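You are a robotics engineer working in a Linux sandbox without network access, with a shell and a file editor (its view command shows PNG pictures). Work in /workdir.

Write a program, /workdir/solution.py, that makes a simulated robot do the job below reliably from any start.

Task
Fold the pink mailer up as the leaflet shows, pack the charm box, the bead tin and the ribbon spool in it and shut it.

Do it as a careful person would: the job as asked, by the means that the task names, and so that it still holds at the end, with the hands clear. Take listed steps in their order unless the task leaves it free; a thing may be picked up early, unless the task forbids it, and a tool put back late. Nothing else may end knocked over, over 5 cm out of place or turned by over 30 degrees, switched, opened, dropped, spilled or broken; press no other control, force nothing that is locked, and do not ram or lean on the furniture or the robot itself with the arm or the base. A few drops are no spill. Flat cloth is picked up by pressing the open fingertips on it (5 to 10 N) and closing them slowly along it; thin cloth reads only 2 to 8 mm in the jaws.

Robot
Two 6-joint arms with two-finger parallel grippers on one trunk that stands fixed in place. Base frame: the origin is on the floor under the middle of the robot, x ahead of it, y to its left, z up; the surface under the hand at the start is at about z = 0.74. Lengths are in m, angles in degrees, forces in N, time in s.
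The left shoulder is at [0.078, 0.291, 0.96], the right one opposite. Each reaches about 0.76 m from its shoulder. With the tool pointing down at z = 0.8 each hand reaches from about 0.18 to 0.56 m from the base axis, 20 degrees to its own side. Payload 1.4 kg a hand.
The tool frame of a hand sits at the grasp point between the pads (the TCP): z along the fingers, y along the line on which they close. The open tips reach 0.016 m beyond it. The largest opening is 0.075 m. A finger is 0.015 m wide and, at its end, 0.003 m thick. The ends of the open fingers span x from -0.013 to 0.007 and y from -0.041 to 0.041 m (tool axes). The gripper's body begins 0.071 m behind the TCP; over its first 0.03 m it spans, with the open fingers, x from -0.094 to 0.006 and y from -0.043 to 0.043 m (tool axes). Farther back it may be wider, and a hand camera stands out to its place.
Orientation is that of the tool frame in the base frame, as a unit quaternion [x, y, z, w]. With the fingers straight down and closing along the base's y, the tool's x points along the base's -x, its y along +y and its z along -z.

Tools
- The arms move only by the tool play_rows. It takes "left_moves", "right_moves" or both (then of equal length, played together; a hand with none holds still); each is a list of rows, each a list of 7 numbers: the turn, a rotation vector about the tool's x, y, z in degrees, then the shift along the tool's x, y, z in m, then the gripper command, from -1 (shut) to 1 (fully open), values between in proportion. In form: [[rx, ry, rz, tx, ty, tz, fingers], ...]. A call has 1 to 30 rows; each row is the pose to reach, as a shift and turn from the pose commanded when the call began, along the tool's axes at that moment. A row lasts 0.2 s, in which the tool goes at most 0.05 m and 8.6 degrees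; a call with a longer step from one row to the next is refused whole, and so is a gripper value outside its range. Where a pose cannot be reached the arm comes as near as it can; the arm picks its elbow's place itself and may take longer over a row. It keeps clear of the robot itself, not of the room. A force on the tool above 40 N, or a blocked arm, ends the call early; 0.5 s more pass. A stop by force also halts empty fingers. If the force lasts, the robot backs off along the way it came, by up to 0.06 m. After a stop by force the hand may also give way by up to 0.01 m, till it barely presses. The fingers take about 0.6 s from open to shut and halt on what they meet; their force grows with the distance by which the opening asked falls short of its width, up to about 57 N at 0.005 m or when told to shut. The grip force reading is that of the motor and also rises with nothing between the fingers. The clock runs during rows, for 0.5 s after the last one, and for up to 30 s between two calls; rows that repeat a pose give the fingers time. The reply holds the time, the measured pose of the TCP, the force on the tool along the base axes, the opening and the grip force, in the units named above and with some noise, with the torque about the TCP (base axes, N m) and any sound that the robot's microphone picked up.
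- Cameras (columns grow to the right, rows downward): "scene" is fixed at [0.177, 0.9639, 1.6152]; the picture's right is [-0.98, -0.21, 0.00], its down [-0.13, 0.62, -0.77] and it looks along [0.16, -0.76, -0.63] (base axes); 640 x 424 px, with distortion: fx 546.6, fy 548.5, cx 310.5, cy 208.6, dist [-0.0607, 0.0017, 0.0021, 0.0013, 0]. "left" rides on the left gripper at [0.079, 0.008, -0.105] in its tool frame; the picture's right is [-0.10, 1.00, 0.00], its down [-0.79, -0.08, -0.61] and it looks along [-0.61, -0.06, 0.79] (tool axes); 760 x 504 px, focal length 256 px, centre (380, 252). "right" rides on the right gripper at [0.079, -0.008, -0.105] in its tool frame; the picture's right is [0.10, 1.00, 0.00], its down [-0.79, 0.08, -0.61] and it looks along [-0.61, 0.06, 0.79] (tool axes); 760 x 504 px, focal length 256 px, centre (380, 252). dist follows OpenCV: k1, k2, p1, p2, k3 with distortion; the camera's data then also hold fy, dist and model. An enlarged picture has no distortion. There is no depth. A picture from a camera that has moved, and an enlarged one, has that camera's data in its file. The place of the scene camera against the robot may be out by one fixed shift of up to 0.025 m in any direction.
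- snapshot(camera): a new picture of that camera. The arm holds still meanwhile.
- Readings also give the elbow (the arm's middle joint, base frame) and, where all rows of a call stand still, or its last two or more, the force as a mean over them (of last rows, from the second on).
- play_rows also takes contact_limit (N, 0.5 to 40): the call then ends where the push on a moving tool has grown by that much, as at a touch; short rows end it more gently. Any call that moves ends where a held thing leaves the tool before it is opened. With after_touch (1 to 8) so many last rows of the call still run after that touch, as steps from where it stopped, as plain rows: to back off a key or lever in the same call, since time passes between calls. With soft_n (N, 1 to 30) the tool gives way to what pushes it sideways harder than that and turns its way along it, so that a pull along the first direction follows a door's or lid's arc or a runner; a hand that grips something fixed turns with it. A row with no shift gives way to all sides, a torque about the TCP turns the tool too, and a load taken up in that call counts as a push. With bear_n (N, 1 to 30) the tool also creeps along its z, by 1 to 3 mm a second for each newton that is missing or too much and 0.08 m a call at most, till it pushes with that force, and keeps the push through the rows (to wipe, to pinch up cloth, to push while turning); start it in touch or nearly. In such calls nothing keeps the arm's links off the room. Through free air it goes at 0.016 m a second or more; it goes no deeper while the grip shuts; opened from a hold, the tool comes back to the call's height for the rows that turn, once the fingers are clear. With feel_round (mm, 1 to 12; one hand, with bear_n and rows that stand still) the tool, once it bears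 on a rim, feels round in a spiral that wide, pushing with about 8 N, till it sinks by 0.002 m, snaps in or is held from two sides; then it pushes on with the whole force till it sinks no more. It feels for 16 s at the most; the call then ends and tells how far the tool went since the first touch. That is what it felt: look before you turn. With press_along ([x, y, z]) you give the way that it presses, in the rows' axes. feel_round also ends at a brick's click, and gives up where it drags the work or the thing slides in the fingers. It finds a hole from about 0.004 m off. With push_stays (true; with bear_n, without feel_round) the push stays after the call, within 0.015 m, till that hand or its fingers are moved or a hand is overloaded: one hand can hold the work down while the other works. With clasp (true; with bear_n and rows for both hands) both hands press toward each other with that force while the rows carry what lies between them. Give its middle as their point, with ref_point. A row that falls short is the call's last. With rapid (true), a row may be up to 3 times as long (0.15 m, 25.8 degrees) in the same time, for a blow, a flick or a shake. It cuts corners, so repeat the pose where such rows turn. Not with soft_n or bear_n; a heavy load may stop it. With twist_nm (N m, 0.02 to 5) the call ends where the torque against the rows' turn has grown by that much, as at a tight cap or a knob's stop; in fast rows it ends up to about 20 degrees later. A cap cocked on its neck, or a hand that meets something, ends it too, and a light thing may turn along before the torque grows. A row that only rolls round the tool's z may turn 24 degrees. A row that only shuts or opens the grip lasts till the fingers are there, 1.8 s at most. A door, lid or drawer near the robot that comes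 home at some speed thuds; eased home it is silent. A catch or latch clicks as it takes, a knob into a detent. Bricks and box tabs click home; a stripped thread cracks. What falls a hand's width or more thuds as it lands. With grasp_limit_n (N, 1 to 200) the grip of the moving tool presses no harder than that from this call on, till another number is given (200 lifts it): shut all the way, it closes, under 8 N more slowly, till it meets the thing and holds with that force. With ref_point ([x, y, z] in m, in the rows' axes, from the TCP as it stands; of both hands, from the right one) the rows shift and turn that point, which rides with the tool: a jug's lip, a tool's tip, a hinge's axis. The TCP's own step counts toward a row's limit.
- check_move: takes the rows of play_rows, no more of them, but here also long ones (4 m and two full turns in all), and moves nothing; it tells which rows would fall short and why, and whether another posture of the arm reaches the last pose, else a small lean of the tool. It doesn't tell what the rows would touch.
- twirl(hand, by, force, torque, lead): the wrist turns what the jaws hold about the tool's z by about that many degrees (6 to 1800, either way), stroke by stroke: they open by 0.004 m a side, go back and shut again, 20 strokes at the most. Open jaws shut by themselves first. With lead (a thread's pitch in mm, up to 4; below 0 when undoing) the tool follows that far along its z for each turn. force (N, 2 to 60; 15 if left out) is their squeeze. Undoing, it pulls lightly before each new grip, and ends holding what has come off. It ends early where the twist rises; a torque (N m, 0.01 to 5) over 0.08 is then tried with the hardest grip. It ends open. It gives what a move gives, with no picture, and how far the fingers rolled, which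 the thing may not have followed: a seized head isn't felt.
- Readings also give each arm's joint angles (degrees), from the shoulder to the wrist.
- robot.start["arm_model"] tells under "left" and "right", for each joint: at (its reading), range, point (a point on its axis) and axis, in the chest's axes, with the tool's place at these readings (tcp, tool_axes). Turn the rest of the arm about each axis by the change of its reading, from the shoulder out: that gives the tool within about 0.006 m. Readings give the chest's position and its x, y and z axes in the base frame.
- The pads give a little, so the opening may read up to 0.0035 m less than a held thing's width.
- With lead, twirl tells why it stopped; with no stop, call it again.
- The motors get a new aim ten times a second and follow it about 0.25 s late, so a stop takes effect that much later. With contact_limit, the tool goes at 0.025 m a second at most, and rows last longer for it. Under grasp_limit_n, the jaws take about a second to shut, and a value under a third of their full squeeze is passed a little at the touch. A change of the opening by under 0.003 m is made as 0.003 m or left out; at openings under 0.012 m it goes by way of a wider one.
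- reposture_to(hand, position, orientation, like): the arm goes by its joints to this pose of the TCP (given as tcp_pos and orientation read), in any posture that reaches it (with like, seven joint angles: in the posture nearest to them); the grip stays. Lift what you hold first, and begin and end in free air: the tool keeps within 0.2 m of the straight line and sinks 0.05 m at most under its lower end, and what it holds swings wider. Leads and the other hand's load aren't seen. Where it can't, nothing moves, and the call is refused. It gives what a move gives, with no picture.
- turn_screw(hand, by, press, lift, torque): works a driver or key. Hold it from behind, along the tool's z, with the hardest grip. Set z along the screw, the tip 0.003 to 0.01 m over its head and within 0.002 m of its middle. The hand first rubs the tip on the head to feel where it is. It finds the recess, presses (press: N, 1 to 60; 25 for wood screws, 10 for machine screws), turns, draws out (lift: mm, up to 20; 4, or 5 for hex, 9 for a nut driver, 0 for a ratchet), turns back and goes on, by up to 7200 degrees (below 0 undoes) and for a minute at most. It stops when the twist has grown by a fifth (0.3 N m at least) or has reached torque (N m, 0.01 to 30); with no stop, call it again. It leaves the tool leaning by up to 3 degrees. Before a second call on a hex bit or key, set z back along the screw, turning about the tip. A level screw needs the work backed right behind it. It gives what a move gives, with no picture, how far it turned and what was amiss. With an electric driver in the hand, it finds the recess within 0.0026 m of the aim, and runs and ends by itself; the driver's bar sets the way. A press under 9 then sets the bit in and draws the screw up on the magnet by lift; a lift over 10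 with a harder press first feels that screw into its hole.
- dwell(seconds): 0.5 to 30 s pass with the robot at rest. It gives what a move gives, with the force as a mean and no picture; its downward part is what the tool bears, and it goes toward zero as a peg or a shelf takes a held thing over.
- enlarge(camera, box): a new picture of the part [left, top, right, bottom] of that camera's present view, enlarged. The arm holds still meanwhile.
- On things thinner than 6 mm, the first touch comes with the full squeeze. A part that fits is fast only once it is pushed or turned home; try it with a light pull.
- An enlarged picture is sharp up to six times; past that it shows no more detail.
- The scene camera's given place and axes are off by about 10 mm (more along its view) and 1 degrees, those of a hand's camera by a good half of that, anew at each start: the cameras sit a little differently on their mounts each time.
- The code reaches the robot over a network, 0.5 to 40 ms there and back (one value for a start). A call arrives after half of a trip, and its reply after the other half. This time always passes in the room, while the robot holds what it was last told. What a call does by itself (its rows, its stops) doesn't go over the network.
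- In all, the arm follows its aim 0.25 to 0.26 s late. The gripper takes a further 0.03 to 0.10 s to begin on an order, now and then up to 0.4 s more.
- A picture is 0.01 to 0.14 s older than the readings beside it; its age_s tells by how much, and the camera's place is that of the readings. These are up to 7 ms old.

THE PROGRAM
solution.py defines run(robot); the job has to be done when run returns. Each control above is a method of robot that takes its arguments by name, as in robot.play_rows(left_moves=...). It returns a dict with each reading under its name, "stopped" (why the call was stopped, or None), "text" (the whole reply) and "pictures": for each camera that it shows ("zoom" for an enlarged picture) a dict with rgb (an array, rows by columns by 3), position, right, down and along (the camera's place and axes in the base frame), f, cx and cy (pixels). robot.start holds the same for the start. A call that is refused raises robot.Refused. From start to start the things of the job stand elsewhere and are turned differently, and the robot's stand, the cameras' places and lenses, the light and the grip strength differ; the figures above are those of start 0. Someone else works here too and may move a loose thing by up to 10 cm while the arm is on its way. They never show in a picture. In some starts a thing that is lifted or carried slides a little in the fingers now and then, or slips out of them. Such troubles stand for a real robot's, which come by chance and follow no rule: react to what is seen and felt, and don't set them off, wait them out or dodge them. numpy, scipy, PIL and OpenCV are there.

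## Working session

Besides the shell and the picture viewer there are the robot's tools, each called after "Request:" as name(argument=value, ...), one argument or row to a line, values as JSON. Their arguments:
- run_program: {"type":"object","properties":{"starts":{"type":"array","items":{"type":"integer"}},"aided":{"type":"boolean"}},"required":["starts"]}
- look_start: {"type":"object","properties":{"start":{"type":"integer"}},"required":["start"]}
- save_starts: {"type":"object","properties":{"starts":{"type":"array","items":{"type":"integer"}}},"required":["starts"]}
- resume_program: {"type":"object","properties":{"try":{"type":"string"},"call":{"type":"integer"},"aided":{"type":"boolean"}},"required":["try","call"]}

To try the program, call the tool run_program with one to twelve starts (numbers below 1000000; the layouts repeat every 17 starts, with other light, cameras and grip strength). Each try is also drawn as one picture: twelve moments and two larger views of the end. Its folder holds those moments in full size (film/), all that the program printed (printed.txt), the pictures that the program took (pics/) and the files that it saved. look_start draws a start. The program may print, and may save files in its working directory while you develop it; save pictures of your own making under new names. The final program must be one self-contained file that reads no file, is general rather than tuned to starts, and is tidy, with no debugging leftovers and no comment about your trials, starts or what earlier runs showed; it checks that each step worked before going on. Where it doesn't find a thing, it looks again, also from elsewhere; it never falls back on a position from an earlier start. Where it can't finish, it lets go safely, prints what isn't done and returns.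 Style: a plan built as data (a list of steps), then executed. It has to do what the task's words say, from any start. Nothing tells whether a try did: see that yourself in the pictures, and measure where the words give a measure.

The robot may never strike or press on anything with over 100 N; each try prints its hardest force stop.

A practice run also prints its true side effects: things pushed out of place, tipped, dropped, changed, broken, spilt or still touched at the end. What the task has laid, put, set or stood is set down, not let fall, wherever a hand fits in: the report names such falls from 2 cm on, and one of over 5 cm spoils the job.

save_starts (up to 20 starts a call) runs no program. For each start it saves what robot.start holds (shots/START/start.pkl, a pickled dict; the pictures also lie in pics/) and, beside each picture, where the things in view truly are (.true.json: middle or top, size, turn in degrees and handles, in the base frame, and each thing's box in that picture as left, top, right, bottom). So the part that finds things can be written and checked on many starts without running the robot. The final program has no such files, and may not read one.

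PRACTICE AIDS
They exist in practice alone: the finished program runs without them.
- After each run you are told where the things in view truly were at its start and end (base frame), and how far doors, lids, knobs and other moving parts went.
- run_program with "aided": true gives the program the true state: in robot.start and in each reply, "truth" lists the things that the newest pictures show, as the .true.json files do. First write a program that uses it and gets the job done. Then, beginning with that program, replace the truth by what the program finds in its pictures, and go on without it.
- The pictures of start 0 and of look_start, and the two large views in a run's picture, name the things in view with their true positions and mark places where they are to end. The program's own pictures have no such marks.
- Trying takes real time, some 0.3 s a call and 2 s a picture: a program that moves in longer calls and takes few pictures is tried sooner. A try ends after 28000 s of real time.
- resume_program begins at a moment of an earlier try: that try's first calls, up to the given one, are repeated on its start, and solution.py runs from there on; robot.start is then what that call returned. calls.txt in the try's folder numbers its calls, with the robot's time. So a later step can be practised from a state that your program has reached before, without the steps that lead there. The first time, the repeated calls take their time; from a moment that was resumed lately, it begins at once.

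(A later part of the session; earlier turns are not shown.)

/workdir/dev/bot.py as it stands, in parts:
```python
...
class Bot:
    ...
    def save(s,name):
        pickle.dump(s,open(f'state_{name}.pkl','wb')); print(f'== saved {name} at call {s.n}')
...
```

View /workdir/runs/105_start147/film.png

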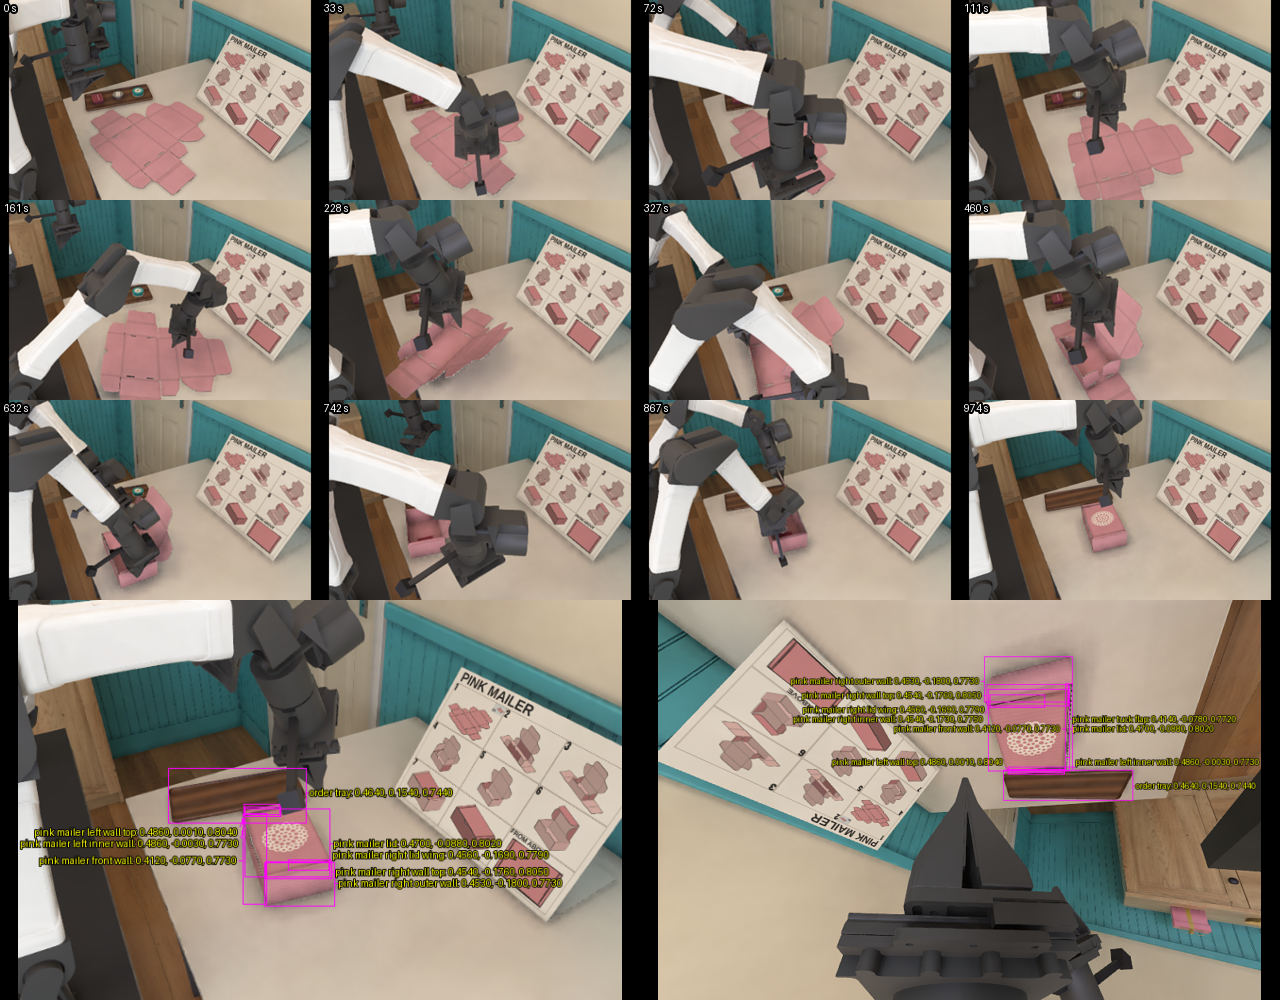

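```bash
cd /workdir && ls runs/105_start147/film; python - <<'E'
from PIL import Image
import glob
p='runs/105_start147/pics/'
names=['000_scene.png','000_left.png','000_right.png','955_right.png','978_right.png','952_zoom.png']
import os
print(sorted(os.listdir(p))[:12])
ims=[Image.open(p+n).convert('RGB').resize((640,424)) for n in names if os.path.exists(p+n)]
print([n for n in names if os.path.exists(p+n)])
S=Image.new('RGB',(1920,848))
for i,im in enumerate(ims): S.paste(im,(640*(i%3),424*(i//3)))
S.save('/tmp/chk147.png')
import itertools
def brief(s):
    L=[l.split() for l in open(f'runs/105_start{s}/calls.txt')]
    for k,g in itertools.groupby(L,key=lambda l:l[3] if l[3] in('snapshot','enlarge','reposture_to','dwell') else 'mv'):
        g=list(g); yield g[0][0],g[0][1],k,len(g)
for s in (146,147):
    print(s,' '.join(f"[{a}@{float(b):.0f} {k[:4]}x{n}]" for a,b,k,n in brief(s) if 280<float(b)<620))
E
sed -n 1998,2089p solution.py
```

```text
00_0s.png
01_33s.png
02_72s.png
03_111s.png
04_161s.png
05_228s.png
06_327s.png
07_460s.png
08_632s.png
09_742s.png
10_867s.png
11_974s.png
['000_left.json', '000_left.png', '000_right.json', '000_right.png', '000_scene.json', '000_scene.png', '003_scene.json', '003_scene.png', '004_left.json', '004_left.png', '005_right.json', '005_right.png']
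['000_scene.png', '000_left.png', '000_right.png', '955_right.png', '978_right.png', '952_zoom.png']
146 [281@280 enlax1] [282@280 mvx6] [288@296 dwelx1] [289@296 mvx4] [293@302 enlax1] [294@303 mvx8] [302@321 dwelx1] [303@321 mvx12] [315@334 enlax2] [317@335 mvx2] [319@339 snapx1] [320@339 mvx12] [332@349 enlax1] [333@349 mvx6] [339@364 dwelx1] [340@364 mvx4] [344@371 enlax1] [345@373 mvx6] [351@388 dwelx1] [352@388 mvx10] [362@395 enlax2] [364@396 mvx2] [366@400 snapx1] [367@400 mvx8] [375@407 enlax1] [376@408 mvx6] [382@417 dwelx1] [383@417 mvx14] [397@428 enlax2] [399@429 mvx2] [401@432 snapx1] [402@432 mvx10] [412@440 enlax1] [413@441 mvx74] [487@492 enlax2] [489@492 mvx2] [491@496 snapx1] [492@496 mvx8] [500@504 enlax1] [501@504 mvx70] [571@553 enlax2] [573@554 mvx2] [575@558 snapx1] [576@558 mvx18] [594@574 enlax2] [596@574 mvx4] [600@580 snapx1] [601@582 mvx2] [603@584 snapx1] [604@585 mvx6] [610@589 dwelx1] [611@589 mvx4] [615@596 snapx1] [616@596 mvx2] [618@599 snapx1] [619@599 mvx22] [641@611 snapx1] [642@612 mvx2] [644@614 enlax2] [646@615 mvx4]
147 [268@282 snapx1] [269@282 mvx14] [283@295 enlax2] [285@296 mvx2] [287@299 snapx1] [288@299 mvx12] [300@308 enlax1] [301@309 mvx6] [307@324 dwelx1] [308@324 mvx4] [312@331 enlax1] [313@331 mvx8] [321@349 dwelx1] [322@349 mvx12] [334@363 enlax2] [336@367 mvx2] [338@370 snapx1] [339@370 mvx12] [351@381 enlax1] [352@381 mvx6] [358@396 dwelx1] [359@396 mvx4] [363@403 enlax1] [364@404 mvx6] [370@419 dwelx1] [371@419 mvx10] [381@426 enlax2] [383@427 mvx2] [385@431 snapx1] [386@431 mvx8] [394@439 enlax1] [395@439 mvx6] [401@448 dwelx1] [402@448 mvx14] [416@460 enlax2] [418@461 mvx2] [420@464 snapx1] [421@464 mvx10] [431@472 enlax1] [432@473 mvx174] [606@600 enlax2] [608@601 mvx2] [610@604 snapx1] [611@604 mvx8] [619@612 enlax1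] [620@612 mvx92]
class Job(Folding, Packing, Shutting):

    def survey(self):
        """Find the blank, and calibrate both arms on it."""
        self.M, aside = None, 0.05 * (self.attempt - 1)
        goals = {side: shifted(PARKED[side], -SIGN[side] * aside * Y) for side in SIDES}
        self.move({side: self.arms[side].swing([T]) for side, T in goals.items()}, linger=1)
        scene = Picture(self.call("snapshot", camera="scene")["pictures"]["scene"])
        mailer, score = find_blank([*map(self.look, SIDES), scene])
        self.demand(score > 0.5, "the blank is not to be seen")
        for side in ("right", "left"):
            self.travel(OTHER[side], PARKED[OTHER[side]])
            mailer = calibrate(self, side, mailer)
        self.M, self.angles = centre_between(self.arms.values(), mailer), {}
        self.edge = app(self.M, np.c_[OUTLINE, 0 * OUTLINE[:, 0]])[:, 0].min()

    def find_tray(self):
        """Look to the left of the blank, then at what seems to be the tray, until it is seen where it was expected."""
        tray = on_table(0.42, 0.14 + 0.08 * (self.attempt // 2) * (-1) ** self.attempt, 0)
        for _ in range(3):
            offsets = product((0.14, 0.1, 0.2, 0.05), (0.1,), (0.38, 0.33))
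            self.travel("left", self.viewpoint("left", tray[:3, 3], offsets), linger=1)
            expected, (tray, score) = tray, find_tray([self.look("left")])
            self.demand(score > 0.4, "the tray is not to be seen")
            if score > 0.5 and apart(expected, tray)[0] < 0.03:
                self.tray = tray
                return


# A step: what it is, how it is done, the creases' angles that it should leave, how it is known to be done,
# the steps that have to hold before each try at it, and how often it is tried.
Step = namedtuple("Step", "what action outcome done needs tries", defaults=((), 4))

SLIDE = Step("slide the blank between the hands", Job.slide, {}, Job.can_pry, tries=12)
SQUARE = Step("turn the mailer square to the robot", Job.turn_round, {}, lambda job: job.is_at("right ears", 0.06, 22))
EARS = {side: Step(f"fold the {side} ears in", partial(Job.fold_ears, side=side), ears(side, 98),
                   lambda job, side=side: side in job.rolled or all(map(job.ear_is_in, ears(side, 0))), [SQUARE])
        for side in SIDES}
UPRIGHT = Step("stand both walls upright", Job.straighten, {"front wall": 88, "back wall": 81},
               lambda job: "right" in job.rolled or (
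                   job.angle("back wall") > 68 and job.angle("front wall") > 79 and job.is_at("right side", 0.02, 4)))
TO_TRAY = Step("bring the box to the tray", partial(Job.bring_box, station="pack"), {}, lambda job: job.is_at("pack"))
TO_HANDS = Step("bring the box between the hands", partial(Job.bring_box, station="wings"), {},
                lambda job: job.is_at("wings") or job.is_at("shut", 0.07, 20))
PACKED = [Step(f"pack the {name}", partial(Job.pack, name=name), {}, partial(Job.is_packed, name=name), [TO_TRAY], 7)
          for name in ITEMS]
WINGS_IN = Step("fold the lid's wings in", Job.fold_wings, {"lid": 27, **dict.fromkeys(WINGS, 86)}, Job.wings_are_in,
                [*PACKED, TO_HANDS])
TUCK = Step("tuck the flap in", Job.tuck, {"lid": 90, "tuck flap": 89}, Job.flap_is_in, [WINGS_IN])

PLAN = [
    Step("find the mailer", Job.survey, {}, lambda job: job.M is not None and job.sure),
    Step("find the tray", Job.find_tray, {}, lambda job: job.tray is not None),
    Step("pry the front of the blank up", Job.pry, {"back wall": 16, "tipped": 16},
         lambda job: job.angle("back wall") > 8, [SLIDE], 5),
    Step("start the back crease", Job.tip_up, {"back wall": 48, "tipped": 48}, lambda job: job.angle("back wall") > 32),
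    Step("fold the front wall up", Job.fold_front,
         {"tipped": 0, "back wall": 44, "front wall": 85, "left front ear": -9, "right front ear": -9},
         lambda job: job.angle("front wall") > 70),
    Step("fold the back wall up", Job.fold_back, {"back wall": 80, "lid": -21},
         lambda job: job.angle("back wall") > 68),
    EARS["right"],
    EARS["left"],
    *(Step(f"roll the {side} side wall over and lock it", partial(Job.fold_side, side=side),
           {**side_wall(side), **dict.fromkeys(END_WALLS, 90)}, lambda job, side=side: side in job.latched, needs)
      for side, needs in (("right", [EARS["right"], UPRIGHT]), ("left", [EARS["left"]]))),
    *PACKED,
    WINGS_IN,
    TUCK,
    Step("press the lid home", Job.press_lid, {"lid": 91, "tuck flap": 89},
         lambda job: job.pressed_home and job.angle("lid") > 86, [TUCK]),
]


def due(job, step):
    """The step itself, or the first of those that it needs which does not hold."""
    return next((due(job, need) for need in step.needs if not need.done(job)), step)


def work_through(job, plan):
    for number, step in enumerate(plan):
        while not step.done(job):
            now = due(job, step)
            if job.tries[now.what] == now.tries:
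                print(f"Could not {now.what}. Not done: {'; '.join(step.what for step in plan[number:])}.")
                return
            job.perform(now)
    print("The mailer is folded, packed and shut.")


def run(robot):
    work_through(Job(robot), PLAN)
```

View /tmp/chk147.png

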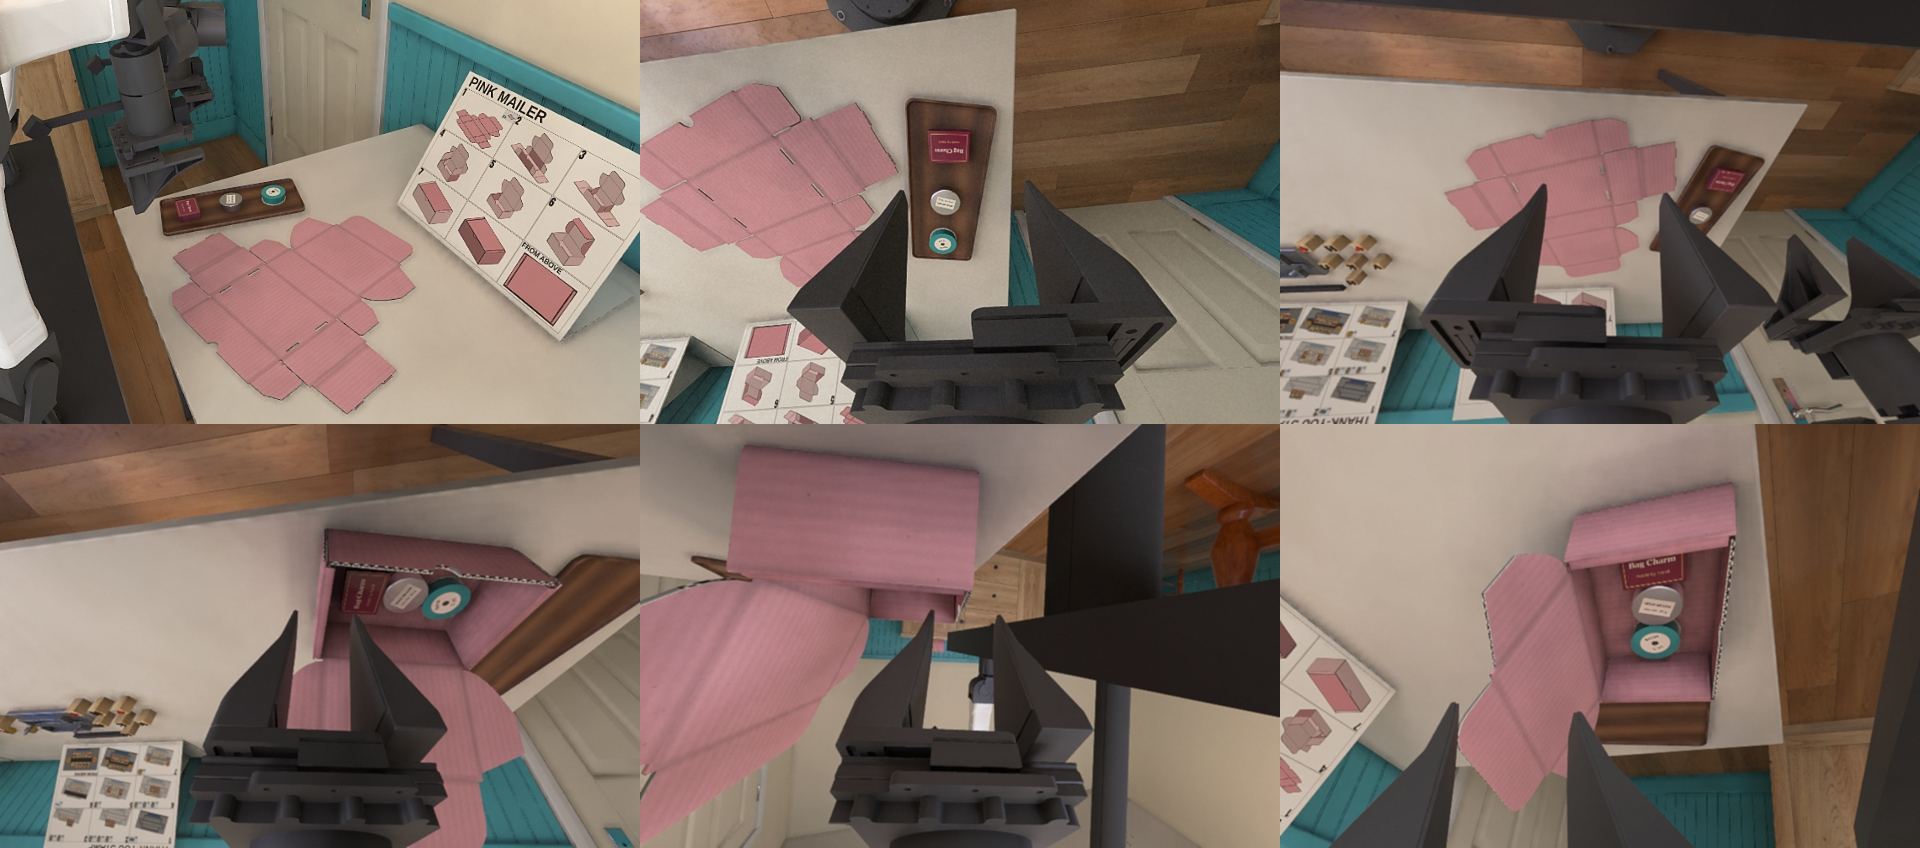

